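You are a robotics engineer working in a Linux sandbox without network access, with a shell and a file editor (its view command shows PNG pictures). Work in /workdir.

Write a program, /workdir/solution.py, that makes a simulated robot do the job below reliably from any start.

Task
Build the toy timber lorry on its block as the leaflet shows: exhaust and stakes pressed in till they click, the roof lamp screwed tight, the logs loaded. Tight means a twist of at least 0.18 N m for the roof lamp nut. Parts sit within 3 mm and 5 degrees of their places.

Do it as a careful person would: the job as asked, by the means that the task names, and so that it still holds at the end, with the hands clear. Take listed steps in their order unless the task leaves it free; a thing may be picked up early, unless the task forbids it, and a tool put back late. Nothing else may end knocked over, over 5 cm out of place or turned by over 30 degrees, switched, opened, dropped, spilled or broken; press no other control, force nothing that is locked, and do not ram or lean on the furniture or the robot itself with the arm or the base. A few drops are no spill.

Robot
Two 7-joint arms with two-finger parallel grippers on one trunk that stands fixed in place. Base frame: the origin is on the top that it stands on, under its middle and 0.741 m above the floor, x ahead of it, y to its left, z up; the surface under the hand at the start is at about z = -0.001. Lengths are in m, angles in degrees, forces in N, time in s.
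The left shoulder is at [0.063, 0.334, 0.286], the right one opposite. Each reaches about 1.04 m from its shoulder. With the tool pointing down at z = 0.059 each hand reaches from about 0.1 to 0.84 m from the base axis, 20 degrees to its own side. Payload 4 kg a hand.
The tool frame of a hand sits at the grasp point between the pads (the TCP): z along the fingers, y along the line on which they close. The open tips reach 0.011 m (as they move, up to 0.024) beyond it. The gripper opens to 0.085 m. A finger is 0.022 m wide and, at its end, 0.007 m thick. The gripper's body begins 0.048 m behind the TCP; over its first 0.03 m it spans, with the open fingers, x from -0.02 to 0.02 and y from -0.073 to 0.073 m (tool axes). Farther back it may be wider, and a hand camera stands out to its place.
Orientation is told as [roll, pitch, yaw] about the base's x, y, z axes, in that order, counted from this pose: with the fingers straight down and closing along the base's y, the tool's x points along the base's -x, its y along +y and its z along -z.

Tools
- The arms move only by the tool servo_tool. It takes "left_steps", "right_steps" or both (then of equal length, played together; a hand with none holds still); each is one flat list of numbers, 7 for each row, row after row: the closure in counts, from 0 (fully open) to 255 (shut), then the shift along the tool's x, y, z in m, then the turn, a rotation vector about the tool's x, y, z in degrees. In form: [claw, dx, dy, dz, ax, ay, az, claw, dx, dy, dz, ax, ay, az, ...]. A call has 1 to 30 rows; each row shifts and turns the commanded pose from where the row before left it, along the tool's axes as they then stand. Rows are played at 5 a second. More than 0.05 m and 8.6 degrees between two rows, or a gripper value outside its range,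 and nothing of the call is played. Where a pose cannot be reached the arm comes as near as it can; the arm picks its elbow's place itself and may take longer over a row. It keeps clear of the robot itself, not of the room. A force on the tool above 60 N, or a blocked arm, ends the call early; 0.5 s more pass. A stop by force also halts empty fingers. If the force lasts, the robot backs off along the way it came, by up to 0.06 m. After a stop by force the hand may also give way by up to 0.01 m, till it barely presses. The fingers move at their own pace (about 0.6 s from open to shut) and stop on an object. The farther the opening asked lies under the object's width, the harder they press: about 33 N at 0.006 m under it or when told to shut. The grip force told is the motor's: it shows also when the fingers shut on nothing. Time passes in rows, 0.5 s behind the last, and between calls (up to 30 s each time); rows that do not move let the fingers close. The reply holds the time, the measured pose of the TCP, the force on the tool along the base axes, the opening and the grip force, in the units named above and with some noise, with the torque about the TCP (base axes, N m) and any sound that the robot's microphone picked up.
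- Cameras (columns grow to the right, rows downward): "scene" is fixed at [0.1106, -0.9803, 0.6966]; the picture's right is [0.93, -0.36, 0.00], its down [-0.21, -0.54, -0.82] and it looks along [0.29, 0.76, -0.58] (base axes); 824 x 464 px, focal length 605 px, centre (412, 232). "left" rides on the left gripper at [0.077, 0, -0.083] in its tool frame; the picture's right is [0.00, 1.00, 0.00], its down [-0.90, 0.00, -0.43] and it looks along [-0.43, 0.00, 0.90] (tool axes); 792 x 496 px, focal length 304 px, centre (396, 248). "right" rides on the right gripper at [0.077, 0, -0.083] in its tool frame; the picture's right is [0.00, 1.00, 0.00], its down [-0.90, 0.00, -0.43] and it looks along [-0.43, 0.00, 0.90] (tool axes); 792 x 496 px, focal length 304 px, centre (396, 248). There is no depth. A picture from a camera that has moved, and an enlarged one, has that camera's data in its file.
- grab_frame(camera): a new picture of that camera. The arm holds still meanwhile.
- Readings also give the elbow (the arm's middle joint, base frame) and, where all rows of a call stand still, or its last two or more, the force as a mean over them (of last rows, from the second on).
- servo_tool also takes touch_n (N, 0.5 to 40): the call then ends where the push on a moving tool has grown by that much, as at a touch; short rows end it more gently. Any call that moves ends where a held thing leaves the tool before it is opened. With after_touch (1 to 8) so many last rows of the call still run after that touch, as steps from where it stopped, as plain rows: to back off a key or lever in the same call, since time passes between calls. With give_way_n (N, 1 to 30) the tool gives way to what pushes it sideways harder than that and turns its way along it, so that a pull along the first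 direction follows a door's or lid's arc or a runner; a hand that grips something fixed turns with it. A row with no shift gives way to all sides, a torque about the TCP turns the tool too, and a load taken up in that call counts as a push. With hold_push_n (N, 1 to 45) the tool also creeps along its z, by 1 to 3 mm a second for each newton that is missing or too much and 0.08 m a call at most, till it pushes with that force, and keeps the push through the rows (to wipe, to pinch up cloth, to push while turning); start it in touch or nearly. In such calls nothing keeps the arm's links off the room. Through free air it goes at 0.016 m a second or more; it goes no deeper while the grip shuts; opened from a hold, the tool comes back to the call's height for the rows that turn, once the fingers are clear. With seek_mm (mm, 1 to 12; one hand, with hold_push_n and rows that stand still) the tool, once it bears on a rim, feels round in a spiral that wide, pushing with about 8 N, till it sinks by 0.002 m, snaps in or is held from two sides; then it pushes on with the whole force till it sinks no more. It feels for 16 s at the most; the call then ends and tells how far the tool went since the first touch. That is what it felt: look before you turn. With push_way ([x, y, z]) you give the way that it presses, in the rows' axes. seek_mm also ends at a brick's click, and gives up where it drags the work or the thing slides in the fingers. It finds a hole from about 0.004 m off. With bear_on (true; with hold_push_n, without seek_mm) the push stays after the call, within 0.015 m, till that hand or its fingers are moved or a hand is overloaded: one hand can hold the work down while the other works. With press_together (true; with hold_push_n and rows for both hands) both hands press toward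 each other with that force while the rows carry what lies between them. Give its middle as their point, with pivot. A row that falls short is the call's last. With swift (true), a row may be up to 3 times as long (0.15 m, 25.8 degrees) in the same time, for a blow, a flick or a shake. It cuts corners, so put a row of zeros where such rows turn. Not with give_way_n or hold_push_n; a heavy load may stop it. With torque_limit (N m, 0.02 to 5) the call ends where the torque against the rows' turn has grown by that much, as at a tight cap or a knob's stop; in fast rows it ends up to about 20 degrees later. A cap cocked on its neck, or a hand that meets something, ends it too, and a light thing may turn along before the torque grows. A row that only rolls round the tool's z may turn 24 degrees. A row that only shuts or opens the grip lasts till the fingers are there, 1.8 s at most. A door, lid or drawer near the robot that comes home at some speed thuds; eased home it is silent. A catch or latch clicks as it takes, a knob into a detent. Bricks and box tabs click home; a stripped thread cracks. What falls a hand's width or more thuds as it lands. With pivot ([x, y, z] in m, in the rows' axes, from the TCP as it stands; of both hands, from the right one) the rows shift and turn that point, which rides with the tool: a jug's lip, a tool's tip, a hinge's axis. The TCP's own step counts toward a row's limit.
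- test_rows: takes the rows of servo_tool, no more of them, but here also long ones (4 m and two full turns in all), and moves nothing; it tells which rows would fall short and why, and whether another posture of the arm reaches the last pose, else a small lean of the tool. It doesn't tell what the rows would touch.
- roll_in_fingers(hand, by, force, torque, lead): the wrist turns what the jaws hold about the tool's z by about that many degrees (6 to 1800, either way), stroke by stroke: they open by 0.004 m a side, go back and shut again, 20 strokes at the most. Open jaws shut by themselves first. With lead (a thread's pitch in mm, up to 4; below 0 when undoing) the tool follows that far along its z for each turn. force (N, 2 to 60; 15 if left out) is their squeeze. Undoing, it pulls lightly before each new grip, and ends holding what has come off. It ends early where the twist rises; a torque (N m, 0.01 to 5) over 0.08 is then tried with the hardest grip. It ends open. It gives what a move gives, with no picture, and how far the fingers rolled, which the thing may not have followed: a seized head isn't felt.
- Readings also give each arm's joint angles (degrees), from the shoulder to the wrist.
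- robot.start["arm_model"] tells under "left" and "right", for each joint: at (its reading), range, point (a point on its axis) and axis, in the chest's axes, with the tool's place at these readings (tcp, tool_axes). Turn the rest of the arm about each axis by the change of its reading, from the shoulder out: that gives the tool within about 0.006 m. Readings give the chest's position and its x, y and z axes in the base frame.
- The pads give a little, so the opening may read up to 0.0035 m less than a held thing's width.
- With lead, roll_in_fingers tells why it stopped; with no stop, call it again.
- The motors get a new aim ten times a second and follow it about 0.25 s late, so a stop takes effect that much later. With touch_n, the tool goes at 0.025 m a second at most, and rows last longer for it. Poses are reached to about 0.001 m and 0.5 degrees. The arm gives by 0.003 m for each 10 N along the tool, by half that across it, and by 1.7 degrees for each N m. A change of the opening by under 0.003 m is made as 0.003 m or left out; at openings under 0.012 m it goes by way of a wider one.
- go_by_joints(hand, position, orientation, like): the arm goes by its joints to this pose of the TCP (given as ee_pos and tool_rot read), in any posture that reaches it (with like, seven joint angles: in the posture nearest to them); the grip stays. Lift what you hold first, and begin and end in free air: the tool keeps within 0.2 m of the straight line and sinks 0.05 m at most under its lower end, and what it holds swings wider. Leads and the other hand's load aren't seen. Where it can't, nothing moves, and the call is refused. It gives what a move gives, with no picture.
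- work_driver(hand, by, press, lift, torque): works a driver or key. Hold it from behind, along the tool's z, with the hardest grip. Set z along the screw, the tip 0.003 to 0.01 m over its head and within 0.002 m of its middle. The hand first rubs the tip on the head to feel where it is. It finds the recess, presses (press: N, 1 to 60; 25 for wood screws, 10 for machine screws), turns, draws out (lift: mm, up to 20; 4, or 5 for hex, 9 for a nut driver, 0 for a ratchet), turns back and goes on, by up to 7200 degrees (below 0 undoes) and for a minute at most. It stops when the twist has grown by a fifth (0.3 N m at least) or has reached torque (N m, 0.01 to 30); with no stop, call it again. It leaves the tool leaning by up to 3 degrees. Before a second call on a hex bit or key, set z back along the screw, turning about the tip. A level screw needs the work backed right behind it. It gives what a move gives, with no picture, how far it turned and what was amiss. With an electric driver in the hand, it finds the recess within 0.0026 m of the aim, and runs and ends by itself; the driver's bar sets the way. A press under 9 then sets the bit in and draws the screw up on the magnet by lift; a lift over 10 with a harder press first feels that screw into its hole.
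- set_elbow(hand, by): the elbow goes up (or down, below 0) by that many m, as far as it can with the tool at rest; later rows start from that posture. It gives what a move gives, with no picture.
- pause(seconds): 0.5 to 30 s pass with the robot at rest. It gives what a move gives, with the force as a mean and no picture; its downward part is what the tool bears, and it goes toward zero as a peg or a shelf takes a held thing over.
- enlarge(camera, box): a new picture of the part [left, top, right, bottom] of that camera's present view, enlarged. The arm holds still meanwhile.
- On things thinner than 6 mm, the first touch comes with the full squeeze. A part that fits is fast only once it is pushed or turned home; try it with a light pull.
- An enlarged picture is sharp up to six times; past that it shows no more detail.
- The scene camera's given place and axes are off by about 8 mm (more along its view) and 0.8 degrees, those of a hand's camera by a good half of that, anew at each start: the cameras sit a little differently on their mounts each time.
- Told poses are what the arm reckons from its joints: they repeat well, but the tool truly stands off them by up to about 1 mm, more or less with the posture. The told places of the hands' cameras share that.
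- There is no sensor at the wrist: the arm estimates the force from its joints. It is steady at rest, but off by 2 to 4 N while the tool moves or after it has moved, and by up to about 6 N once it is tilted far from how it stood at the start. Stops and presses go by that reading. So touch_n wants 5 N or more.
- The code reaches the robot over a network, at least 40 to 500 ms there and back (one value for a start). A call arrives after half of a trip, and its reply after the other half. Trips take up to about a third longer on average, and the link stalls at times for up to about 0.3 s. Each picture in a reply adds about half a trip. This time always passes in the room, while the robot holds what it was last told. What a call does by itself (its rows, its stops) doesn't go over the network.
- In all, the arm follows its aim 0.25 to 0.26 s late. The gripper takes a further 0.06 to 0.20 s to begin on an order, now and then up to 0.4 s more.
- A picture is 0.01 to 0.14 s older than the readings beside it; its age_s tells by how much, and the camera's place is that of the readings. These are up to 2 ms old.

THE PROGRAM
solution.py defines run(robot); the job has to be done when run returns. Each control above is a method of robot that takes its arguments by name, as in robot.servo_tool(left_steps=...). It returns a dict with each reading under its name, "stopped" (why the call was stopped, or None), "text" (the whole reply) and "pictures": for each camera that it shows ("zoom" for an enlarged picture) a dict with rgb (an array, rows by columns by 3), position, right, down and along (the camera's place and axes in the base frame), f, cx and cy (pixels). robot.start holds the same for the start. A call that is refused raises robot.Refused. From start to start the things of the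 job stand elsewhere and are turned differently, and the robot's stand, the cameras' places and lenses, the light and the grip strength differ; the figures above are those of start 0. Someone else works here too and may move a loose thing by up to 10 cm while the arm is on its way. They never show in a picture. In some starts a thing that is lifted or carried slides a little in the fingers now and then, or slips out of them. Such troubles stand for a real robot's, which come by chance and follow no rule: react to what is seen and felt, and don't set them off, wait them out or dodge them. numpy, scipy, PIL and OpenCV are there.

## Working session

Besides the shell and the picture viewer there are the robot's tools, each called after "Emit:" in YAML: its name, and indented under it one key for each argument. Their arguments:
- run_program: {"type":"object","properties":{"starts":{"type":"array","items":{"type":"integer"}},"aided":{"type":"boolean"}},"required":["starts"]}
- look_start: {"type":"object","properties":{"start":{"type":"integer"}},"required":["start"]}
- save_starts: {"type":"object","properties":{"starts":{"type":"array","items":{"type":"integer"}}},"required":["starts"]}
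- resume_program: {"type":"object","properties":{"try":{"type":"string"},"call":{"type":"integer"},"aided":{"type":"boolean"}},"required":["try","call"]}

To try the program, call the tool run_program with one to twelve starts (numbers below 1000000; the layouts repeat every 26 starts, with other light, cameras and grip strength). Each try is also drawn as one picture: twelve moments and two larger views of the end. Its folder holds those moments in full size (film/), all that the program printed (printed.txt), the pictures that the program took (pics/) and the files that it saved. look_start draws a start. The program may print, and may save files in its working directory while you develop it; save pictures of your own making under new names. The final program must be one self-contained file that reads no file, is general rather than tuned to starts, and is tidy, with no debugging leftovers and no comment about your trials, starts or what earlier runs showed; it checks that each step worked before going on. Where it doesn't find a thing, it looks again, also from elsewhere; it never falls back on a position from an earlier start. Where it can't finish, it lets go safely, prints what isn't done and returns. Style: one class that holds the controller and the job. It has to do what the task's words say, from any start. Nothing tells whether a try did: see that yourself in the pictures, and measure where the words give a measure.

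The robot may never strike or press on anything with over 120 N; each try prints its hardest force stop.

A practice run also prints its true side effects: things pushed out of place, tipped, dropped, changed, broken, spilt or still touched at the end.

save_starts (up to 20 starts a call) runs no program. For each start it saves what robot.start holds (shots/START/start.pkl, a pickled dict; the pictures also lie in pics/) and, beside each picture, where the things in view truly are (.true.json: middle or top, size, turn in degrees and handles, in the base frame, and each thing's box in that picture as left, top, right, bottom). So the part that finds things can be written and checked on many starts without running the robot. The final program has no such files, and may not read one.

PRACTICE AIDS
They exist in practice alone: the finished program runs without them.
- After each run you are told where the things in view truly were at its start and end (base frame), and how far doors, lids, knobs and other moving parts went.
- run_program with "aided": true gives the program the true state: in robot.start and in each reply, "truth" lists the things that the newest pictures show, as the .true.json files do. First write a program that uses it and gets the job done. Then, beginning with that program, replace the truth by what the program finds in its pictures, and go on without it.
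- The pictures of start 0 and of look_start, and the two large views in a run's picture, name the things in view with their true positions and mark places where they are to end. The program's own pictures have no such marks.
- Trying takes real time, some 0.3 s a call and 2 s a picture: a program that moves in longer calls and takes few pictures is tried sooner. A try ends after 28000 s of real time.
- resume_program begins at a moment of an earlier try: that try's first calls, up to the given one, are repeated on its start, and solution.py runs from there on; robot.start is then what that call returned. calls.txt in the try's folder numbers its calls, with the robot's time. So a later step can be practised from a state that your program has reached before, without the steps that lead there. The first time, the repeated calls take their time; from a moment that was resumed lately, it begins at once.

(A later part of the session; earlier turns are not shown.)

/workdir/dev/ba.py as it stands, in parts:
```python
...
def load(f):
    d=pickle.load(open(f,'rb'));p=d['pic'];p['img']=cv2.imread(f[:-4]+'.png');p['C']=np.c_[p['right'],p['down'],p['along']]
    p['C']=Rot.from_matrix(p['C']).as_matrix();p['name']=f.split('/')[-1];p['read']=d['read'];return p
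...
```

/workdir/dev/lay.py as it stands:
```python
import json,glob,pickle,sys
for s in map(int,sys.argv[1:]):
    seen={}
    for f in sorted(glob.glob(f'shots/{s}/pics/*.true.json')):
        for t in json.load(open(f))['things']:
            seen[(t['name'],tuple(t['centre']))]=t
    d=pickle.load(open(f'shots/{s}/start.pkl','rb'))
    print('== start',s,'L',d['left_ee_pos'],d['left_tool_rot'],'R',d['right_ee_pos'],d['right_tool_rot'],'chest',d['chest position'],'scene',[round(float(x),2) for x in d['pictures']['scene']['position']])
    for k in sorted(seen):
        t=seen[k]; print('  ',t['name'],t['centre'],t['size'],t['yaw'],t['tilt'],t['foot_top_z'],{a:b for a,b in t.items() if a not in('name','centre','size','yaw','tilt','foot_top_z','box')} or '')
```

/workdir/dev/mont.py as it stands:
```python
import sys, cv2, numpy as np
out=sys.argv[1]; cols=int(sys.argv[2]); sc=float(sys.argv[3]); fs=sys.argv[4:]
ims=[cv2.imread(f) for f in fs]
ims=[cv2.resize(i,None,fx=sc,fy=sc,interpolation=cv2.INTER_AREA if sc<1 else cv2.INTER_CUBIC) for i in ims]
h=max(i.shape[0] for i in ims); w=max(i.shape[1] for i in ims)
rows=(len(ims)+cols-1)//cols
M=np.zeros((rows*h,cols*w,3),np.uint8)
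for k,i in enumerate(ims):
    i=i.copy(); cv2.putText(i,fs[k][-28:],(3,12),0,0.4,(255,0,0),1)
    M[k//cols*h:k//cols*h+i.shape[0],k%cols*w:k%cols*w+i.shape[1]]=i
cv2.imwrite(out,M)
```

```bash
mkdir -p /workdir/dev/src; cd /workdir
cat > dev/src/10_geom.py <<'E'

MM = 0.001
X, Y, Z = np.eye(3)


# ---------------------------------------------------------------- poses

def turn(axis, degrees):
    """The pose that turns about a unit axis."""
    return pose_of(Rotation.from_rotvec(np.radians(degrees) * np.asarray(axis, float)).as_matrix())


def shift(x=0.0, y=0.0, z=0.0):
    return pose_of(None, (x, y, z))


def pose_of(rotation=None, place=(0, 0, 0)):
    pose = np.eye(4)
    if rotation is not None:
        pose[:3, :3] = rotation
    pose[:3, 3] = place
    return pose


def inverse(pose):
    return pose_of(pose[:3, :3].T, -pose[:3, :3].T @ pose[:3, 3])


def apply(pose, points):
    return np.asarray(points, float) @ pose[:3, :3].T + pose[:3, 3]


def unit(v):
    return v / np.maximum(np.linalg.norm(v, axis=-1, keepdims=True), 1e-12)


def rotvec(rotation):
    return Rotation.from_matrix(rotation[:3, :3]).as_rotvec()


def angle_between(a, b):
    return float(np.degrees(np.arccos(np.clip(unit(a) @ unit(b), -1, 1))))


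def nudged(pose, step):
    """The pose shifted by step[:3] and turned about its own origin by step[3:], in outer axes."""
    return pose_of(Rotation.from_rotvec(step[3:]).as_matrix() @ pose[:3, :3], pose[:3, 3] + step[:3])


def difference(pose, start):
    """The step that nudges start into pose."""
    return np.r_[pose[:3, 3] - start[:3, 3], rotvec(pose[:3, :3] @ start[:3, :3].T)]


# ---------------------------------------------------------------- shapes (drawn in mm, kept in m)

def box(x, y, z, paint, edges=True):
    """A box between the given bounds; a single number stands for a width about zero."""
    bounds = np.array([(-b / 2, b / 2) if np.isscalar(b) else b for b in (x, y, z)], float)
    return dict(kind="box", low=bounds.min(axis=1) * MM, high=bounds.max(axis=1) * MM, paint=paint, edges=edges)


def lathe(profile, paint, at=(0, 0, 0), axis=2, rims=None):
    """A turned body; the profile lists (height, radius), and rims names the corners that show as edges."""
    rims = range(len(profile)) if rims is None else rims
    return dict(kind="lathe", profile=np.array(profile, float) * MM, at=np.array(at, float) * MM, axis=axis,
                paint=paint, rims=list(rims))


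def spot(at, radius, axis=2, paint="hole"):
    """A round mark on a face, such as the mouth of a hole."""
    return lathe([(-0.02, radius), (0.02, radius)], paint, at, axis, rims=[1])


def axes_about(axis):
    return np.roll(np.eye(3), -axis - 1, axis=0)


def make_shape(items, spacing=2.5 * MM, **facts):
    """Compiles boxes and turned bodies into solids for rays and distances, and into samples of their edges."""
    solids, edge, along, bulges = [], [], [], []
    for item in items:
        if item["kind"] == "box":
            solids.append((item["low"], item["high"], np.zeros(3), 1.0, item["paint"]))
            continue
        u, v, w = axes_about(item["axis"])
        for (h0, r0), (h1, r1) in zip(item["profile"], item["profile"][1:]):
            if h0 == h1:
                continue
            r = min(r0, r1)
            solids.append((item["at"] + w * min(h0, h1) - (u + v) * r, item["at"] + w * max(h0, h1) + (u + v) * r,
                           u + v, r, item["paint"]))
            count = round(np.hypot(h1 - h0, r1 - r0) / spacing * 1.5 + 0.2)
            for t in (np.arange(count) + 0.5) / max(count, 1):
                bulges.append(np.r_[item["at"] + w * (h0 + t * (h1 - h0)), u, v, w, r0 + t * (r1 - r0),
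                                    (r1 - r0) / (h1 - h0)])
        for h, r in item["profile"][item["rims"]]:
            count = max(14, round(2 * np.pi * r / spacing))
            a = np.arange(count)[:, None] * 2 * np.pi / count
            edge.append(item["at"] + w * h + r * (np.cos(a) * u + np.sin(a) * v))
            along.append(np.cos(a) * v - np.sin(a) * u)
    low, high, radial, radius, paint = map(np.array, zip(*solids))
    shape = SimpleNamespace(middle=(low + high) / 2, half=(high - low) / 2, radial=radial, radius=radius, paint=paint,
                            low=low.min(axis=0), high=high.max(axis=0), bulges=np.reshape(bulges, (-1, 14)), **facts)
    for item in items:
        if item["kind"] == "box" and item["edges"]:
            for axis in range(3):
                u, v, w = axes_about(axis)
                half, middle = (item["high"] - item["low"]) / 2, (item["high"] + item["low"]) / 2
                count = round(2 * half[axis] / spacing)
                line = middle + w * half * ((np.arange(count)[:, None] + 0.5) / max(count, 1) * 2 - 1)
                for corner in (u + v, u - v, v - u, -u - v):
                    points = line + corner * half
                    filled = sum(distance(shape, points + 0.1 * MM * side) < 0 for side in (u + v, u - v, v - u, -u - v))
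                    edge.append(points[filled % 2 == 1])
                    along.append(np.tile(w, (len(edge[-1]), 1)))
    shape.edge = np.vstack(edge) if edge else np.zeros((0, 3))
    shape.along = np.vstack(along) if edge else np.zeros((0, 3))
    shape.centre = (shape.low + shape.high) / 2
    shape.size = np.linalg.norm(shape.high - shape.low) / 2
    return shape


def distance(shape, points):
    """Signed distance from points, in the shape's own axes, to the shape."""
    offset = np.abs(points[:, None] - shape.middle)
    flat = np.where(shape.radial > 0, -1.0, offset - shape.half)
    ring = np.sqrt((offset ** 2 * shape.radial).sum(axis=2)) - shape.radius
    outside = np.sqrt((np.maximum(flat, 0) ** 2).sum(axis=2) + np.maximum(ring, 0) ** 2)
    return (outside + np.minimum(np.maximum(flat.max(axis=2), ring), 0)).min(axis=1)


def cast(shape, eye, rays, grow=0.0):
    """Where rays from the eye first meet the shape, as multiples of their length, and in which solid."""
    offset = eye - shape.middle
    half = np.maximum(shape.half + grow, 0)
    scale = 1 / np.where(np.abs(rays) < 1e-9, 1e-9, rays)[:, None]
    mid, wide = -offset * scale, half * np.abs(scale)
    near, far = (mid - wide).max(axis=2), (mid + wide).min(axis=2)
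    a = rays ** 2 @ shape.radial.T + 1e-12
    b = rays @ (shape.radial * offset).T
    root = b * b - a * ((shape.radial * offset ** 2).sum(axis=1) - (shape.radius + grow) ** 2)
    wide = np.sqrt(np.maximum(root, 0))
    near, far = np.maximum(near, (-b - wide) / a), np.minimum(far, (wide - b) / a)
    near[(near >= far) | (far < 0)] = np.inf
    return near.min(axis=1), near.argmin(axis=1)


def outline(shape, eye):
    """The edge samples that an eye, given in the shape's own axes, can see, with their directions."""
    centre, u, v, w, radius, slope = np.split(shape.bulges, [3, 6, 9, 12, 13], axis=1)
    eu, ev, ew = (((eye - centre) * axis).sum(axis=1, keepdims=True) for axis in (u, v, w))
    cosine = (radius + slope * ew) / np.maximum(np.hypot(eu, ev), 1e-9)
    grazed = np.abs(cosine[:, 0]) < 0.98
    points, along = [shape.edge], [shape.along]
    for side in (-1, 1):
        a = np.arctan2(ev, eu) + side * np.arccos(np.clip(cosine, -1, 1))
        out = np.cos(a) * u + np.sin(a) * v
        point = centre + radius * out
        points.append(point[grazed])
        along.append(unit(np.cross(out - slope * w, point - eye))[grazed])
    points, along = np.vstack(points), np.vstack(along)
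    seen = cast(shape, eye, points - eye, -0.1 * MM)[0] > 1
    return points[seen], along[seen]
E
cat > dev/src/30_fit.py <<'E'


# ---------------------------------------------------------------- fitting shapes to pictures

def make_view(picture, camera, covers=()):
    """A picture with its camera's pose, its gradients and the (shape, pose) pairs that cover part of it."""
    rgb = np.asarray(picture["rgb"], np.float32)
    soft = cv2.GaussianBlur(rgb, (0, 0), 0.8)
    level = cv2.GaussianBlur(rgb, (0, 0), 2.5).mean(axis=2, keepdims=True) + 40
    slopes = [cv2.Sobel(soft, cv2.CV_32F, dx, 1 - dx, scale=1 / 8) for dx in (1, 0)]
    grain = 1.5 * np.median(np.linalg.norm(slopes[0][::3, ::3] / level[::3, ::3], axis=2))
    return SimpleNamespace(rgb=soft, slopes=slopes, level=level, grain=max(grain, 0.003), camera=camera,
                           f=float(picture["f"]), middle=np.array([picture["cx"], picture["cy"]], float) - 0.5,
                           limit=np.array(rgb.shape[1::-1]) - 1, covers=list(covers))


def project(view, points):
    """Pixels and depths of points."""
    local = (points - view.camera[:3, 3]) @ view.camera[:3, :3]
    depth = np.maximum(local[..., 2], 1e-4)
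    return local[..., :2] / depth[..., None] * view.f + view.middle, depth


def rays_through(view, pixels):
    flat = (np.asarray(pixels, float) - view.middle) / view.f
    return np.concatenate([flat, np.ones_like(flat[..., :1])], axis=-1) @ view.camera[:3, :3].T


def on_level(view, pixels, height):
    """The points at a given height that the pixels show."""
    rays = rays_through(view, pixels)
    return view.camera[:3, 3] + rays * ((height - view.camera[2, 3]) / np.minimum(rays[..., 2:], -1e-3))


def sample(image, pixels):
    pixels = pixels.astype(np.float32)
    return cv2.remap(image, pixels[..., 0], pixels[..., 1], cv2.INTER_LINEAR, borderMode=cv2.BORDER_CONSTANT)


def in_sight(view, points, others=()):
    """Which points lie in the picture and behind nothing that is known."""
    pixels, depth = project(view, points)
    seen = (depth > 0.02) & (pixels > 2).all(axis=1) & (pixels < view.limit - 2).all(axis=1)
    eye = view.camera[:3, 3]
    for shape, pose in view.covers + list(others):
        index = np.flatnonzero(seen)
        rays = points[index] - eye
        centre = apply(pose, shape.centre) - eye
        close = np.linalg.norm(np.cross(unit(rays), centre), axis=1) < shape.size
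        if close.any():
            hit = cast(shape, apply(inverse(pose), eye), rays[close] @ pose[:3, :3], -0.1 * MM)[0]
            seen[index[close][hit < 1]] = False
    return seen


def edge_samples(view, shape, pose, others=(), most=500):
    """The visible edge samples of a shape: own points, pixels, normals in the picture and metres per pixel."""
    own, along = outline(shape, apply(inverse(pose), view.camera[:3, 3]))
    keep = np.flatnonzero(in_sight(view, apply(pose, own), others))
    keep = keep[np.linspace(0, len(keep) - 1, min(most, len(keep))).astype(int)]
    own, along = own[keep], along[keep]
    pixels, depth = project(view, apply(pose, own))
    tangent = project(view, apply(pose, own + along * 0.1 * MM))[0] - pixels
    keep = np.linalg.norm(tangent, axis=1) * depth / view.f > 0.025 * MM
    return own[keep], pixels[keep], unit(tangent[keep])[:, ::-1] * (1, -1), depth[keep] / view.f


def edges_across(view, pixels, normals, span):
    """The picture's edges along each normal: their offsets in pixels and their strengths from 0 to 1."""
    steps = np.arange(-span - 1, span + 2)
    tangents = normals[:, ::-1] * (1, -1)
    grid = pixels[:, None] + steps[:, None] * normals[:, None]
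    gx, gy = (sum(sample(slope, grid + side * tangents[:, None]) for side in (-2, 0, 2)) / 3 for slope in view.slopes)
    nx, ny = normals.T[:, :, None, None].astype(np.float32)
    across, aside = np.linalg.norm(gx * nx + gy * ny, axis=2), np.linalg.norm(gx * ny - gy * nx, axis=2)
    before, here, after = across[:, :-2], across[:, 1:-1], across[:, 2:]
    contrast = np.maximum(across - 1.5 * aside, 0)[:, 1:-1] / (sample(view.level, grid)[:, 1:-1] + 1e-3)
    contrast = np.maximum(contrast - view.grain, 0)
    strength = contrast / (contrast + 0.02) * ((here > before) & (here >= after))
    offset = steps[1:-1] + np.clip((after - before) / (2 * (2 * here - before - after) + 1e-6), -0.5, 0.5)
    best = np.argsort(-strength, axis=1)[:, :5]
    return np.take_along_axis(offset, best, axis=1), np.take_along_axis(strength, best, axis=1)


def pull_of_edges(view, found, pose, blur):
    """How the picture's edges pull on the samples: points, directions, distances, weights and agreement."""
    own, pixels, normals, scale, offsets, strengths = found
    points = apply(pose, own)
    now, depth = project(view, points)
    gaps = (offsets - ((now - pixels) * normals).sum(axis=1, keepdims=True)) * scale[:, None]
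    width = np.maximum(blur, 0.8 * scale)
    votes = strengths * np.exp(-0.5 * (gaps / width[:, None]) ** 2)
    total = votes.sum(axis=1)
    gap = (votes ** 2 * gaps).sum(axis=1) / ((votes ** 2).sum(axis=1) + 1e-12)
    way = np.c_[normals, -(normals * (now - view.middle)).sum(axis=1) / view.f] @ view.camera[:3, :3].T
    return points, way, gap, total / (total + 0.3) / width ** 2, votes.max(axis=1)


def gather_edges(view, shape, pose, reach, others=()):
    own, pixels, normals, scale = edge_samples(view, shape, pose, others)
    if len(own) < 4:
        return None
    span = int(np.clip(reach / np.median(scale), 3, 70))
    return (own, pixels, normals, scale) + edges_across(view, pixels, normals, span)


def fit(shape, pose, views, spread, others=(), reach=4 * MM, axes=None, anchor=None):
    """Fits a shape's pose to the edges in the views and tells what share of its edges agrees with them.

    spread is how far the pose may differ from the anchor: three shifts (m) and three turns (degrees) in the given axes.
    """
    anchor = pose if anchor is None else anchor
    basis = np.kron(np.eye(2), np.eye(3) if axes is None else axes[:3, :3])
    prior = basis @ np.diag(np.r_[spread[:3], np.radians(spread[3:])] ** -2.0) @ basis.T
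    size = 6 + 3 * len(views)
    slack = np.zeros((len(views), 3))
    slack_prior = np.repeat([(0.5 * MM) ** -2] * (len(views) - 1) + [(0.05 * MM) ** -2], 3)
    agreement = [np.zeros(1)]
    while reach > 0.45 * MM:
        found = [gather_edges(view, shape, shift(*s) @ pose, reach, others) for view, s in zip(views, slack)]
        for blur in reach * np.array([0.5, 0.4, 0.3, 0.25]):
            matrix, vector, agreement = np.zeros((size, size)), np.zeros(size), [np.zeros(1)]
            matrix[:6, :6], vector[:6] = prior, -prior @ difference(pose, anchor)
            matrix[6:, 6:], vector[6:] = np.diag(slack_prior), -slack_prior * slack.ravel()
            for i, view in enumerate(views):
                if found[i] is not None:
                    points, way, gap, weight, votes = pull_of_edges(view, found[i], shift(*slack[i]) @ pose, blur)
                    rows = np.zeros((len(gap), size))
                    rows[:, :3] = rows[:, 6 + 3 * i:9 + 3 * i] = way
                    rows[:, 3:6] = np.cross(points - pose[:3, 3], way)
                    matrix += rows.T @ (rows * weight[:, None])
                    vector += rows.T @ (weight * gap)
                    agreement.append(pull_of_edges(view, found[i], shift(*slack[i]) @ pose, 0.3 * MM)[4])
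            step = np.linalg.solve(matrix, vector)
            pose, slack = nudged(pose, step[:6]), slack + step[6:].reshape(-1, 3)
        reach /= 2
    agreement = np.concatenate(agreement)
    return pose, float(np.minimum(agreement / 0.5, 1).sum() / max(len(agreement), 20))
E
cat > dev/src/00_head.py <<'E'
"""Builds the toy timber lorry on its block."""

from types import SimpleNamespace

import cv2
import numpy as np
from scipy.spatial.transform import Rotation
E
cat > dev/dims.py <<'E'
# parametric models for measuring
import sys,pickle,glob
exec(''.join(open('/workdir/dev/src/'+f).read() for f in('00_head.py','10_geom.py','30_fit.py')))
np.set_printoptions(precision=2,suppress=True,linewidth=170)
def loadv(f,mount):
    d=pickle.load(open(f+'.pkl','rb'));p=dict(d['pic']);p['rgb']=cv2.imread(f+'.png')[:,:,::-1]
    T=pose_of(Rotation.from_matrix(np.c_[p['right'],p['down'],p['along']]).as_matrix(),p['position'])
    m=np.array(mount,float);v=make_view(p,T@nudged(np.eye(4),np.r_[m[:3]*MM,np.radians(m[3:])]));v.raw=p['rgb'];v.read=d['read'];v.told=T;v.name=f;return v
def overlay(v,bodies,others=()):
    im=np.ascontiguousarray(v.raw[:,:,::-1]).copy()
    for sh,T in bodies:
        own,px,n,sc=edge_samples(v,sh,T,others,3000)
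        for p in px: cv2.circle(im,tuple(int(round(a*8)) for a in p),7,(255,255,0),-1,cv2.LINE_AA,3)
    return im
def sheet(ims,cols,sc,out='/workdir/dev/m.png'):
    h=max(i.shape[0] for i in ims);w=max(i.shape[1] for i in ims)
    ims=[cv2.copyMakeBorder(i,0,h-i.shape[0],0,w-i.shape[1],0) for i in ims]
    ims=ims+[np.zeros_like(ims[0])]*(-len(ims)%cols)
    M=np.vstack([np.hstack(ims[i:i+cols]) for i in range(0,len(ims),cols)])
    cv2.imwrite(out,cv2.resize(M,None,fx=sc,fy=sc,interpolation=cv2.INTER_AREA))
def tri(*obs):
    A=np.zeros((3,3));b=np.zeros(3)
    for v,px in obs:
        d=unit(rays_through(v,px));P=np.eye(3)-np.outer(d,d);A+=P;b+=P@v.camera[:3,3]
    return np.linalg.solve(A,b)
def fitdims(build,par,fixed,groups,reach0=2*MM,sig=2.0):
    """groups: list of [pose, views]; numeric derivative through nearest-sample matching"""
    from scipy.spatial import cKDTree
    par=dict(par);par0=dict(par);keys=[k for k in par if k not in fixed];K=len(keys)
    items=[(g,v) for g,(T,vs) in enumerate(groups) for v in vs];G=len(groups)
    slack=np.zeros((len(items),3))
    for reach in [reach0]*2+[reach0/2]*3+[.6*MM]*4:
        sh=make_shape(build(SimpleNamespace(**par)),1.5*MM)
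        shs=[make_shape(build(SimpleNamespace(**{**par,k:par[k]+.002})),1.5*MM) for k in keys]
        n=K+6*G+3*len(items);A=np.zeros((n,n));b=np.zeros(n);ag=[]
        for i,(g,v) in enumerate(items):
            T=shift(*slack[i])@groups[g][0];f=gather_edges(v,sh,T,reach)
            if f is None: continue
            pts,way,gap,w,vo=pull_of_edges(v,f,T,reach*.3);ag.append(vo.mean())
            J=np.zeros((len(gap),n));eye=apply(inverse(T),v.camera[:3,3])
            for k,s2 in enumerate(shs):
                o2=outline(s2,eye)[0];d,j=cKDTree(o2).query(f[0]);dv=(o2[j]-f[0])/.002;dv[d>.02*MM]=0
                J[:,k]=((dv@T[:3,:3].T)*way).sum(1)
            J[:,K+6*g:K+6*g+3]=way;J[:,K+6*g+3:K+6*g+6]=np.cross(pts-T[:3,3],way);J[:,K+6*G+3*i:K+6*G+3*i+3]=way
            A+=J.T@(J*w[:,None]);b+=J.T@(w*gap)
        pr=np.r_[[sig**-2]*K,[1e2]*6*G,[(.15*MM)**-2]*3*len(items)];cur=np.r_[[par[k]-par0[k] for k in keys],[0]*6*G,slack.ravel()]
        A+=np.diag(pr);x=np.linalg.solve(A,b-pr*cur)
        for k,key in enumerate(keys): par[key]+=x[k]
        for g in range(G): groups[g][0]=nudged(groups[g][0],x[K+6*g:K+6*g+6])
        slack+=x[K+6*G:].reshape(-1,3)
    sd=np.sqrt(np.diag(np.linalg.inv(A)))
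    print(' '.join(f'{k}={par[k]:.2f}({sd[i]:.2f})' for i,k in enumerate(keys)),'\n agree',np.array(ag),'slack',np.abs(slack).max(1)*1e3)
    for T,_ in groups: print(' pose',T[:3,3]*1e3,Rotation.from_matrix(T[:3,:3]).as_euler('xyz',degrees=True))
    sh=make_shape(build(SimpleNamespace(**par)),1.5*MM)
    return par,[overlay(v,[(sh,shift(*slack[i])@groups[g][0])]) for i,(g,v) in enumerate(items)]
E
cat > dev/t1.py <<'E'
from dims import *
ML=[-4.44,6.09,-10.11,.09,.04,.15]
L=lambda n:loadv('../runs/004_start0/'+n,ML)
b0,b1,f0,f1=map(L,['block0','block1','frame0','frame1'])
T=inverse(shift(.346,-.104,.009)@turn(Z,-89))
for n,a,b in [('plate',(103,104),(864,99)),('plate',(703,96),(1530,87)),('plate',(658,339),(1438,301)),('riser',(141,199),(926,205)),('riser',(668,192),(1470,196)),('riser',(653,279),(1443,268)),('pin',(164,248),(959,255)),('pin',(417,244),(1209,251))]:
    print(n,apply(T,tri((b0,a),(b1,(b[0]-792,b[1]))))*1e3)
T=inverse(shift(.488,-.075,.009)@turn(Z,98))
for n,a,b in [('c',(118,681),(896,679)),('c',(697,680),(1501,675)),('s',(184,681),(970,678)),('s',(208,681),(993,678)),('s',(319,681),(1108,677)),('s',(342,681),(1131,677)),('s',(582,680),(1379,676)),('s',(605,680),(1402,676)),('sb',(192,676),(971,660)),('peg',(263,737),(1054,735)),('bolt',(579,790),(1354,876))]:
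    print(n,apply(T,tri((f0,(a[0],a[1]-496)),(f1,(b[0]-792,b[1]-496))))*1e3)
E
cd dev; python3 t1.py
```

```text
plate [123.06 -54.78  15.11]
plate [-124.43  -53.11   13.36]
plate [-124.24   54.87   14.2 ]
riser [108.65 -19.    30.62]
riser [-109.95  -17.39   29.05]
riser [-110.48   19.71   29.3 ]
pin [99.23 -0.57 39.58]
pin [-5.2  -0.12 39.25]
c [-112.25   18.33   21.26]
c [112.12  18.96  21.39]
s [-85.81  18.21  20.83]
s [-76.85  18.27  20.92]
s [-33.93  18.3   20.67]
s [-25.18  18.33  20.76]
s [67.25 18.91 21.61]
s [75.93 18.91 21.69]
sb [-86.19  18.74  10.87]
peg [-55.88  -1.28  30.36]
bolt [50.72 -1.58 97.98]
```

```bash
cd /workdir; cat > dev/src/40_arm.py <<'E'


# ---------------------------------------------------------------- the arms' geometry

DOWN = np.diag([-1.0, 1.0, -1.0, 1.0])
JOINT_LIMITS = np.array([168, 120, 170, 141, 160, 111, 169])


def tool_pose(place, yaw=0.0, pitch=0.0):
    """The tool pointing down, leaned about its closing line and then turned about the upright."""
    return shift(*place) @ turn(Z, yaw) @ turn(Y, pitch) @ DOWN


def make_arm(model, chest):
    """The arm's joint axes, joint points and tool pose with all joints at zero."""
    axes, points = unit(np.array(model["axis"], float)), np.array(model["point"], float) + chest
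    tool = pose_of(Rotation.from_matrix(np.array(model["tool_axes"]).T).as_matrix(), np.add(model["tcp"], chest))
    for i, angle in enumerate(model["at"]):
        back = shift(*points[i]) @ turn(axes[i], -angle) @ shift(*-points[i])
        axes[i:], points[i:], tool = axes[i:] @ back[:3, :3].T, apply(back, points[i:]), back @ tool
    return SimpleNamespace(axes=axes, points=points, tool=tool)


def forward(arm, joints):
    """The points of the joints and the tool's pose at these joint angles."""
    pose, points = np.eye(4), []
    for axis, point, angle in zip(arm.axes, arm.points, joints):
        points.append(apply(pose, point))
        pose = pose @ shift(*point) @ turn(axis, angle) @ shift(*-point)
    return np.array(points), pose @ arm.tool


def posture(arm, tools):
    """Joint angles, with the elbow up, for tool poses, and by how many degrees they stay within the joints' range."""
    tools = np.asarray(tools)
    shoulder, elbow, wrist = arm.points[[1, 3, 5]]
    upper, fore, aside = elbow[2] - shoulder[2], wrist[2] - elbow[2], wrist[1] - arm.points[0, 1]
    sense = np.sign(arm.axes.sum(axis=1))
    to_wrist = tools[..., :3, 3] - tools[..., :3, 2] * (arm.tool[2, 3] - wrist[2]) - (*arm.points[0, :2], shoulder[2])
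    out = np.sqrt(np.maximum((to_wrist[..., :2] ** 2).sum(axis=-1) - aside ** 2, 1e-6))
    swing = np.arctan2(to_wrist[..., 1], to_wrist[..., 0]) - np.arctan2(aside, out)
    cosine = (out ** 2 + to_wrist[..., 2] ** 2 - upper ** 2 - fore ** 2) / (2 * upper * fore)
    bend = np.arccos(np.clip(cosine, -1, 1))
    lean = np.arctan2(out, to_wrist[..., 2]) - np.arctan2(fore * np.sin(bend), upper + fore * np.cos(bend))
    forearm = Rotation.from_euler("ZY", np.stack([swing, lean + bend], axis=-1).reshape(-1, 2)).as_matrix()
    rest = forearm.reshape(tools[..., :3, :3].shape).swapaxes(-1, -2) @ tools[..., :3, :3] @ arm.tool[:3, :3].T
    joints = np.degrees(np.stack([swing, lean, 0 * lean, bend, np.arctan2(rest[..., 1, 2], rest[..., 0, 2]),
                                  np.arccos(np.clip(rest[..., 2, 2], -1, 1)),
                                  np.arctan2(rest[..., 2, 1], -rest[..., 2, 0])], axis=-1)) * sense
    margin = (JOINT_LIMITS - np.abs(joints)).min(axis=-1)
    return joints, np.minimum(margin, np.minimum(np.degrees(bend) - 18, np.abs(joints[..., 5]) - 14))
E
cat > dev/t2.py <<'E'
from dims import *
exec(open('src/40_arm.py').read())
d=pickle.load(open('../shots/0/start.pkl','rb'))
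for h in('left','right'):
    a=make_arm(d['arm_model'][h],d['chest position']);np.set_printoptions(precision=4);print(a.axes.round(3).tolist(),a.points.round(4).tolist(),a.tool.round(3).tolist())
    T=tool_pose([.35,.1,.1],70,-20);q,m=posture(a,T);print(q,m,difference(forward(a,q)[1],T))
E
cd dev; python3 t2.py; cd ..
cat > dev/src/explore.py <<'E'

import pickle,time
class B:
    def __init__(s,robot):
        s.r=robot;s.last=robot.start;s.claw={'left':0,'right':0}
        s.arm={h:make_arm(robot.start['arm_model'][h],robot.start['chest position']) for h in s.claw}
    def pose(s,h): return pose_of(Rotation.from_euler('xyz',s.last[h+'_tool_rot'],degrees=True).as_matrix(),s.last[h+'_ee_pos'])@DOWN
    def call(s,name,**k):
        o=getattr(s.r,name)(**k)
        if 'left_ee_pos' in o: s.last=o
        return o
    def jgo(s,h,T):
        q,m=posture(s.arm[h],T);t=s.last['clock']
        if m<0: print('infeasible',q.round(),m);return False
        try: o=s.call('go_by_joints',hand=h,position=T[:3,3].tolist(),orientation=Rotation.from_matrix((T@DOWN)[:3,:3]).as_euler('xyz',degrees=True).tolist(),like=q.tolist())
        except s.r.Refused as e: print('refused',e);return False
        d=difference(s.pose(h),T);print(h,'dt %.1f'%(o['clock']-t),'err',(d[:3]*1e3).round(1),np.degrees(d[3:]).round(1),'dq',(np.array(o[h+'_joint angles'])-q).round(),o['stopped'],o['text'].split('clock')[0][:200])
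        return True
    def grip(s,h,c,n=1):
        s.claw[h]=c
        return s.call('servo_tool',**{h+'_steps':[c,0,0,0,0,0,0]*n})
    def snap(s,h,name,box=None):
        o=s.call('grab_frame',camera=h) if box is None else s.call('enlarge',camera=h,box=[float(x) for x in box])
        pic=o['pictures'][h if box is None else 'zoom']
        cv2.imwrite(name+'.png',pic['rgb'][:,:,::-1])
        pickle.dump({'pic':{k:v for k,v in pic.items() if k!='rgb'},'read':{k:v for k,v in s.last.items() if k!='pictures'},'truth':o.get('truth'),'hand':h},open(name+'.pkl','wb'))
    def view(s,h,name,target,dist,yaw,pitch,size,back=12):
        T=tool_pose([0,0,0],yaw,pitch);R=T[:3,:3]
        a=np.radians(25.4-back); d=R@[-np.sin(a),0,np.cos(a)]
        T[:3,3]=np.array(target)-dist*d-R@[.077,0,-.083]
        print(name,end=' ')
        if not s.jgo(h,T): return
        s.call('pause',seconds=.6)
        w=min(size/dist*304,560); v=248-304*np.tan(np.radians(back))
        s.snap(h,name,[396-w/2,v-w/2*496/792,396+w/2,v+w/2*496/792])
E
cat dev/src/{00_head,10_geom,40_arm,explore}.py > solution.py; cat >> solution.py <<'E'
def run(robot):
    b=B(robot)
    b.jgo('left',tool_pose([.2,.65,.3],160))
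    for h,sg in(('right',-1),('left',1)):
        for k,(y,p) in enumerate([(30,0),(90,0),(150,0),(210,0),(270,0),(120,15),(60,-20),(240,-20),(180,-20)]):
            if b.jgo(h,tool_pose([.38,.12*sg,.24],y*sg,p)):
                b.call('pause',seconds=.6);b.snap(h,f'cal{h[0]}{k}')
        b.jgo(h,tool_pose([.3,.7*sg,.12],150*sg,0))
        for c in(0,60,120,180,210,235,255,200,100,0):
            o=b.grip(h,c,4);print(c,o[h+'_width'],o[h+'_grip_force']);b.snap(h,f'fing{h[0]}{c}',[246,230,546,418])
        b.snap(h,f'fingall{h[0]}')
        if h=='right':
            for name,t,size,d,vs in [('deck',[.197,-.305,.012],.3,.25,[(180,-20),(180,0),(240,-25),(130,-25)]),
              ('stake',[.322,-.329,.035],.12,.2,[(-170,0),(-170,-45),(-110,-40),(130,-40)]),
              ('log',[.398,-.34,.017],.15,.2,[(188,0),(-110,-30),(150,-35)]),
              ('bonnet',[.142,.196,.013],.09,.2,[(-77,-10),(-50,-35),(-110,-35),(20,-30)]),
              ('post',[0,0,.15],.9,.45,[(180,-40),(-140,-40)])]:
                for k,(y,p) in enumerate(vs): b.view(h,f'{name}{k}',t,d,y,p,size)
                b.jgo(h,tool_pose([.35,-.2,.25],180))
            b.jgo('right',tool_pose([.2,-.65,.3],-160))
    for name,t,size,d,vs in [('block',[.346,-.104,.03],.33,.24,[(180,0),(180,-30),(90,-25),(230,-25)]),
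        ('frame',[.488,-.075,.05],.3,.27,[(8,0),(8,-30),(80,-25),(-80,-25)]),
        ('nut',[.375,.144,.02],.07,.19,[(180,0),(180,-45),(70,-45)]),
        ('exh',[.462,.243,.045],.16,.22,[(180,0),(140,-45),(70,-45)]),
        ('cab',[.308,.321,.036],.14,.22,[(180,0),(180,-35),(130,-35),(240,-35)]),
        ('wheel',[.403,.329,.028],.15,.21,[(172,0),(172,-35),(120,-35),(240,-35)]),
        ('leaf',[.62,-.03,.12],.9,.42,[(40,-20),(-50,-20),(90,-10)])]:
        for k,(y,p) in enumerate(vs): b.view('left',f'{name}{k}',t,d,y,p,size)
    b.jgo('left',tool_pose([.3,.15,.25],90))
    for k,y in enumerate((-30,-90,-150)):
        b.jgo('right',tool_pose([.3,-.15,.15],y));b.call('pause',seconds=.6)
        b.jgo('left',tool_pose([.3,.08,.3],-90,-55));b.call('pause',seconds=.6);b.snap('left',f'other{k}')
E
```

```text
[[0.0, 0.0, -1.0], [-0.0, 1.0, -0.0], [-0.0, -0.0, 1.0], [-0.0, 1.0, 0.0], [0.0, -0.0, 1.0], [0.0, 1.0, 0.0], [0.0, -0.0, 1.0]] [[0.0598, 0.3299, 0.1576], [0.0598, 0.3353, 0.2859], [0.0598, 0.3416, 0.4964], [0.0598, 0.3352, 0.7066], [0.0597, 0.3289, 0.9151], [0.0597, 0.3287, 1.021], [0.0596, 0.3285, 1.1885]] [[-1.0, -0.0, 0.0, 0.06], [0.0, -1.0, -0.0, 0.328], [0.0, -0.0, 1.0, 1.33], [0.0, 0.0, 0.0, 1.0]]
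[ 52.2014  32.4289   0.     110.3131  22.061   50.3821  41.693 ] 30.686862165240143 [-0.0003 -0.     -0.     -0.      0.0001 -0.    ]
[[0.0, 0.0, 1.0], [0.0, 1.0, 0.0], [-0.0, 0.0, -1.0], [-0.0, 1.0, 0.0], [-0.0, 0.0, -1.0], [-0.0, 1.0, 0.0], [-0.0, 0.0, -1.0]] [[0.0598, -0.3301, 0.1576], [0.0598, -0.3355, 0.2859], [0.0598, -0.3418, 0.4963], [0.0598, -0.3355, 0.7067], [0.0599, -0.3291, 0.9152], [0.0598, -0.329, 1.0211], [0.0599, -0.3287, 1.1886]] [[-1.0, 0.0, 0.0, 0.06], [-0.0, -1.0, -0.0, -0.329], [0.0, -0.0, 1.0, 1.331], [0.0, 0.0, 0.0, 1.0]]
[  52.3106   32.5151   -0.      110.1387  -18.4552   19.1471 -145.8164] 5.147080492838125 [-0.0002  0.0001  0.     -0.0002  0.0002  0.0001]
```

Emit:
run_program:
  starts: [0]

```text
start 0: the program ran to its end; ended at 402 s after 221 calls; force stops 0; side effects: none; picture: runs/005_start0/film.png
truly, at the start (base frame, m): building block middle [0.346, -0.104, 0.029], turned 91.0 degrees; lorry underframe middle [0.488, -0.075, 0.059], turned -82.0 degrees; lorry wheel set middle [0.607, 0.366, 0.022], turned 43.0 degrees; lorry wheel set middle [0.18, 0.099, 0.028], turned -56.0 degrees; lorry wheel set middle [0.403, 0.329, 0.028], turned -8.0 degrees; lorry deck middle [0.197, -0.305, 0.01], turned 88.0 degrees; lorry bonnet middle [0.142, 0.196, 0.013], turned -77.0 degrees; lorry cab middle [0.308, 0.321, 0.036], turned -63.0 degrees; toy log middle [0.398, -0.34, 0.017], turned -82.0 degrees; toy log middle [0.56, -0.275, 0.017], turned 78.0 degrees; toy log middle [0.407, -0.486, 0.017], turned -83.0 degrees; roof lamp nut middle [0.375, 0.144, 0.021], turned -66.0 degrees; yellow log stake middle [0.316, -0.286, 0.036], turned -82.0 degrees; yellow log stake middle [0.322, -0.329, 0.036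], turned -82.0 degrees; yellow log stake middle [0.328, -0.373, 0.036], turned -82.0 degrees; yellow log stake middle [0.334, -0.416, 0.036], turned -82.0 degrees
truly, at the end (base frame, m): building block middle [0.346, -0.104, 0.029], turned 91.0 degrees; lorry underframe middle [0.488, -0.075, 0.059], turned -82.0 degrees; lorry wheel set middle [0.607, 0.366, 0.022], turned 43.0 degrees; lorry wheel set middle [0.18, 0.099, 0.028], turned -56.0 degrees; lorry deck middle [0.197, -0.305, 0.01], turned 88.0 degrees; lorry bonnet middle [0.142, 0.196, 0.013], turned -77.0 degrees; lorry cab middle [0.308, 0.321, 0.036], turned -63.0 degrees; toy log middle [0.398, -0.34, 0.017], turned -82.0 degrees; toy log middle [0.56, -0.275, 0.017], turned 78.0 degrees; toy log middle [0.407, -0.486, 0.017], turned -83.0 degrees; yellow log stake middle [0.316, -0.286, 0.036], turned -82.0 degrees; yellow log stake middle [0.322, -0.329, 0.036], turned -82.0 degrees; yellow log stake middle [0.328, -0.373, 0.036], turned -82.0 degrees; yellow log stake middle [0.334, -0.416, 0.036], turned -82.0 degrees; exhaust stack middle [0.463, 0.225, 0.049], turned -82.0 degrees; timber lorry parts board middle [0.384, -0.089, 0.01], turned -82.0 degrees
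 -0.1] dq [-0.  0. -0. -0.  0.  0. -0.] None 
frame0 left dt 11.0 err [0.  0.1 0.1] [0.3 0.  0.2] dq [-2.  0. -4. -0.  3.  0. -2.] None 
frame1 left dt 3.1 err [0.3 0.1 0.7] [-0.   0.2  0. ] dq [-1. -0. -1. -0.  0.  0. -0.] None 
frame2 infeasible [ 56.  73.   0.   0.  20. 124.  52.] -18.0
frame3 left dt 10.7 err [ 0.2  0.1 -0.3] [ 0.1 -0.1  0.1] dq [ 1. -0.  1.  0. -1.  0.  0.] None 
nut0 left dt 4.8 err [0.2 0.2 0.2] [ 0.1 -0.1  0. ] dq [-1. -0. -1.  0.  1. -0. -1.] None 
nut1 left dt 3.9 err [-0.1 -0.1 -0.2] [ 0.1 -0.2  0. ] dq [ 0. -0. -0.  0.  0. -0. -0.] None 
nut2 left dt 3.2 err [-0.3 -0.1 -0.1] [-0.1  0.  -0.3] dq [-1. -0. -2.  0.  1.  0. -1.] None 
exh0 left dt 3.1 err [-0.2 -0.4 -0. ] [0. 0. 0.] dq [-0.  0.  0.  0. -0.  0.  0.] None 
exh1 infeasible [ 24.  65.   0.  41.  13. 117.  18.] -6.2045379476492855
exh2 left dt 3.4 err [-0. -0. -0.] [0.  0.3 0.1] dq [-1.  0. -1. -0.  0.  0.  0.] None 
cab0 left dt 3.1 err [0.1 0.2 0.1] [-0.2 -0.1  0.2] dq [ 3. -0.  3.  0. -0. -0.  0.] None 
cab1 left dt 3.0 err [ 0.3 -0.1  0.1] [-0.1  0.1 -0. ] dq [ 0.  0.  1. -0. -0.  0.  0.] None 
cab2 left dt 2.0 err [-0.3 -0.7 -0.1] [ 0.  -0.2 -0.3] dq [-0. -0. -0.  0.  0. -0. -0.] None 
cab3 left dt 3.2 err [ 0.5 -0.  -0.2] [ 0.  -0.1 -0. ] dq [-0. -0. -0.  0.  0. -0. -0.] None 
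wheel0 left dt 2.4 err [ 0.2 -0.3  0.4] [0.  0.1 0.1] dq [-1.  0. -1. -0.  0.  0. -1.] None 
wheel1 left dt 3.4 err [-0.1 -0.4  0.1] [0.1 0.1 0. ] dq [ 1. -0.  1.  0. -0.  0.  0.] None 
wheel2 left dt 2.0 err [0.  0.2 0.4] [-0.2  0.1 -0.2] dq [-0. -0. -0.  0.  0.  0.  0.] None 
wheel3 left dt 3.6 err [-0.1  0.7  0.5] [ 0.2 -0.   0.2] dq [ 1. -0.  1.  0. -1.  0.  0.] None 
leaf0 infeasible [ 53.  56.   0.   0.  24. 123. 100.] -18.0
leaf1 left dt 7.2 err [-0.2 -0.3 -0.5] [-0.  -0.1 -0.2] dq [ 2. -0.  3.  0. -1. -0.  1.] None 
leaf2 infeasible [ 41.  59.   0.   0.  10. 128.  54.] -18.0
left dt 11.2 err [-0.3 -0.3  0.2] [-0.   0.1  0.2] dq [-4.  0. -4. -0.  0.  0. -1.] None 
right dt 5.3 err [0.2 0.3 0.1] [ 0.1 -0.2  0.1] dq [-1. -0. -1.  0.  0. -0. -0.] None 
left dt 5.9 err [-0.1  0.5 -0.5] [-0.  -0.2 -0.1] dq [ 4. -0.  4.  0. -0.  0.  1.] None 
right dt 4.0 err [ 0.6  0.3 -0.4] [-0.1 -0.   0.1] dq [ 1.  0.  1. -0. -0.  0.  0.] None 
left dt 0.7 err [-0.2  0.4 -0.4] [-0.  -0.2 -0.2] dq [ 4. -0.  4.  0. -0.  0.  1.] None 
right dt 3.9 err [ 0.5  0.2 -0.4] [0.  0.1 0.1] dq [ 1.  0.  2. -0. -1.  0.  1.] None 
left dt 0.8 err [-0.2  0.4 -0.4] [-0.  -0.2 -0.2] dq [ 4. -0.  4.  0. -0.  0.  1.] None
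```

```bash
cd /workdir; cut -c1-170 $(ls -d runs/* | tail -1)/printed.txt | head -64
```

```text
left dt 5.3 err [-0.5  0.2  0. ] [-0.3 -0.1 -0.1] dq [ 2.  0.  3. -0. -0.  0.  1.] None 
right dt 13.6 err [-0.4 -0.2  0.1] [-0.1 -0.1 -0.1] dq [-3.  0. -4.  0.  1.  0. -1.] None 
right dt 3.9 err [ 0.4 -0.1 -0.4] [-0.1  0.3  0.2] dq [ 1.  0.  1. -0. -0.  0.  1.] None 
right dt 4.0 err [ 0.   0.3 -0.4] [-0.1  0.1  0.1] dq [ 1.  0.  1. -0. -0.  0.  0.] None 
right dt 3.9 err [ 0.1  0.2 -0.3] [ 0.2 -0.   0.3] dq [ 0. -0.  0.  0. -0. -0.  1.] None 
right dt 3.9 err [-0.2  0.   0.1] [ 0.  -0.3 -0. ] dq [ 0. -0.  0.  0.  0. -0. -0.] None 
right dt 9.1 err [-0.3  0.2 -0.3] [ 0.1 -0.1 -0.2] dq [-5.  0. -5. -0.  1. -0. -1.] None 
right dt 2.5 err [-0.3  0.4 -0.6] [-0.4  0.   0.1] dq [ 0.  0. -0. -0.  0.  0. -0.] None 
right dt 7.4 err [-0.5  0.4 -0.1] [0.1 0.1 0.1] dq [ 1. -0.  1.  0. -0.  0.  0.] None 
right dt 3.1 err [ 0.3  0.1 -0.3] [ 0.1  0.3 -0.2] dq [-1.  0. -0. -0.  0.  0. -0.] None 
right dt 6.4 err [-0.1 -0.2 -0.4] [ 0.1  0.2 -0.3] dq [-1.  0. -1. -0.  1.  0. -1.] None 
0 0.0853 0.0
60 0.0653 0.0
120 0.0452 0.0
180 0.0252 0.1
210 0.0153 0.1
235 0.0065 0.0
255 0.0 26.7
200 0.018 0.1
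100 0.052 0.1
0 0.0847 0.1
deck0 right dt 5.6 err [-0.1  0.1 -0.5] [-0.1 -0.1  0.1] dq [-2. -0. -3.  0.  1. -0. -1.] None 
deck1 infeasible [ 11. -16.   0. 147.  -0.  48. -11.] -6.44003824909646
deck2 right dt 2.4 err [-0.1  0.2  0.4] [-0.1  0.   0.3] dq [-1.  0. -2. -0.  0.  0. -0.] None 
deck3 right dt 3.6 err [-0.5 -0.1 -0.2] [-0.1  0.   0.1] dq [ 1. -0.  1.  0. -0.  0.  0.] None 
right dt 3.2 err [-0.4  0.  -0.2] [-0.1  0.1  0. ] dq [-3.  0. -4. -0.  0.  0. -1.] None 
stake0 right dt 2.5 err [ 0.1 -0.4 -0.1] [ 0.3  0.1 -0.2] dq [ 5. -0.  5.  0. -1.  0.  2.] None 
stake1 right dt 3.6 err [ 0.3 -0.4 -0.6] [-0.  -0.  -0.1] dq [-0.  0. -0. -0.  0.  0. -0.] None 
stake2 right dt 2.2 err [-0.2 -0.3  0.2] [ 0.  -0.2  0. ] dq [ 0. -0.  0.  0.  0. -0. -0.] None 
stake3 right dt 3.4 err [-0.1 -0.7 -0.2] [ 0.  -0.1  0. ] dq [ 0. -0.  1.  0. -0.  0.  1.] None 
right dt 3.0 err [-0.2  0.   0. ] [-0.1 -0.1  0.2] dq [-2.  0. -3.  0.  0. -0. -0.] None 
log0 right dt 2.5 err [-0.8 -0.  -0.2] [0.2 0.  0.1] dq [ 0. -0.  1.  0. -0.  0.  1.] None 
log1 right dt 2.3 err [0.2 0.1 0.1] [-0.1  0.   0.1] dq [-1.  0. -2. -0.  1.  0. -1.] None 
log2 right dt 3.1 err [ 0.3 -0.5 -0.2] [-0.2 -0.1 -0. ] dq [ 1. -0.  1.  0. -0. -0.  1.] None 
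right dt 2.7 err [-0.8 -0.1 -0.6] [ 0.1 -0.1  0. ] dq [-2. -0. -3.  0.  0. -0. -0.] None 
bonnet0 right dt 3.4 err [-0.2 -0.2 -0.1] [ 0.  -0.1  0. ] dq [-1.  0. -2.  0.  1.  0. -1.] None 
bonnet1 refused it found no way there; nothing moved
bonnet2 infeasible [ 78.  83.  -0.   0.  -6. 131. -10.] -20.432497913985316
bonnet3 right dt 3.6 err [0.2 0.2 0.7] [-0.1  0.1  0.2] dq [-1. -0. -2. -0.  1.  1. -0.] None 
right dt 5.6 err [0.4 0.3 0.4] [-0.1 -0.1 -0.2] dq [ 4. -0.  4.  0. -0.  0.  0.] None 
post0 infeasible [ 40.  28.  -0.  65. -28. 117. -46.] -5.595935849243091
post1 infeasible [ 65.  62.  -0.   0. -34. 150. -50.] -39.45170813747694
right dt 0.8 err [0.4 0.4 0.3] [-0.1 -0.1 -0.2] dq [ 4. -0.  4.  0. -0.  0.  0.] None 
right dt 6.3 err [ 0.   0.1 -0.1] [-0.3  0.1 -0.3] dq [ 6. -0.  6.  0. -1. -0.  0.] None 
left dt 5.0 err [-0.5 -0.2  0. ] [0.2 0.1 0.1] dq [-3.  0. -5. -0.  1.  0. -2.] None 
left dt 3.9 err [ 0.2 -0.1 -0.1] [ 0.   0.  -0.1] dq [ 1.  0.  1. -0. -0.  0.  0.] None 
left dt 3.9 err [-0.1  0.  -0.5] [-0.1  0.1 -0.1] dq [ 0.  0.  0.  0. -0.  0.  0.] None 
left dt 4.0 err [-0.1  0.3 -0.5] [-0.2 -0.1 -0. ] dq [ 0. -0.  0.  0. -0. -0.  0.] None 
left dt 4.0 err [-0.3  0.2 -0.3] [-0.1 -0.2  0. ] dq [ 0. -0.  0.  0. -0. -0.  0.] None 
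left dt 9.1 err [-0.4 -0.2 -0.2] [ 0.3 -0.1 -0. ] dq [-4.  0. -5. -0.  1. -0. -1.] None 
left dt 2.5 err [ 0.4 -0.1  0.5] [-0.1 -0.2 -0.1] dq [-0. -0. -0.  0.  0. -0. -0.] None 
left dt 7.5 err [-0.1  0.   0.2] [ 0.2 -0.   0.2] dq [ 1. -0.  2.  0. -0.  0. -0.] None 
left dt 3.1 err [ 0.1 -0.4 -0.3] [-0.   0.2  0.1] dq [-1.  0. -1. -0.  0.  0. -0.] None 
left dt 6.4 err [-0.4 -0.4 -0.3] [-0.3 -0.1 -0. ] dq [-0.  0.  0. -0. -0.  0.  1.] None 
0 0.0853 0.0
60 0.0653 0.1
120 0.0452 0.0
180 0.0252 0.0
210 0.0153 0.1
235 0.0068 0.0
255 0.0 26.7
200 0.018 0.2
100 0.052 0.0
0 0.0847 0.0
```

```bash
cd /workdir/dev; cat > t3.py <<'E'
from ba import *
for h in 'lr': run(sorted(glob.glob(f'../runs/005_start0/cal{h}*.pkl')))
E
python3 t3.py | grep -E "mount|cal.[048]"; cd ../runs/005_start0; python3 ../../dev/mont.py ../../dev/m.png 3 0.75 fingr0.png fingr120.png fingr255.png fingl0.png fingl210.png fingallr.png other0.png other1.png other2.png
```

```text
mount [ -5.67  -1.29 -37.73   0.05   0.06   0.19   0.     0.  ] n 1728 med 0.21770849347911675
mount [  -1.64   24.23   68.56    0.02    0.01    0.31 -322.6  -144.63] med 0.1761079576882668
call0.pkl [ 0.29 -0.21 -0.1   0.04  0.02  0.15] 139
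call4.pkl [-0.07 -0.09  0.   -0.05 -0.03 -0.02] 451
call8.pkl [-0.04  0.54 -0.07 -0.01  0.03 -0.02] 162
mount [ -2.99 -24.22 -78.83  -0.23  -0.04   0.13   0.     0.  ] n 1742 med 0.1991395371399281
mount [  -1.11   25.59   80.43   -0.19    0.06    0.06 -104.7    83.32] med 0.1482522575722735
calr0.pkl [0.45 0.09 0.01 0.06 0.16 0.02] 165
calr4.pkl [ 0.14  0.18  0.18 -0.03 -0.01  0.01] 468
calr8.pkl [-0.25 -0.12 -0.14  0.01  0.01 -0.  ] 153
```

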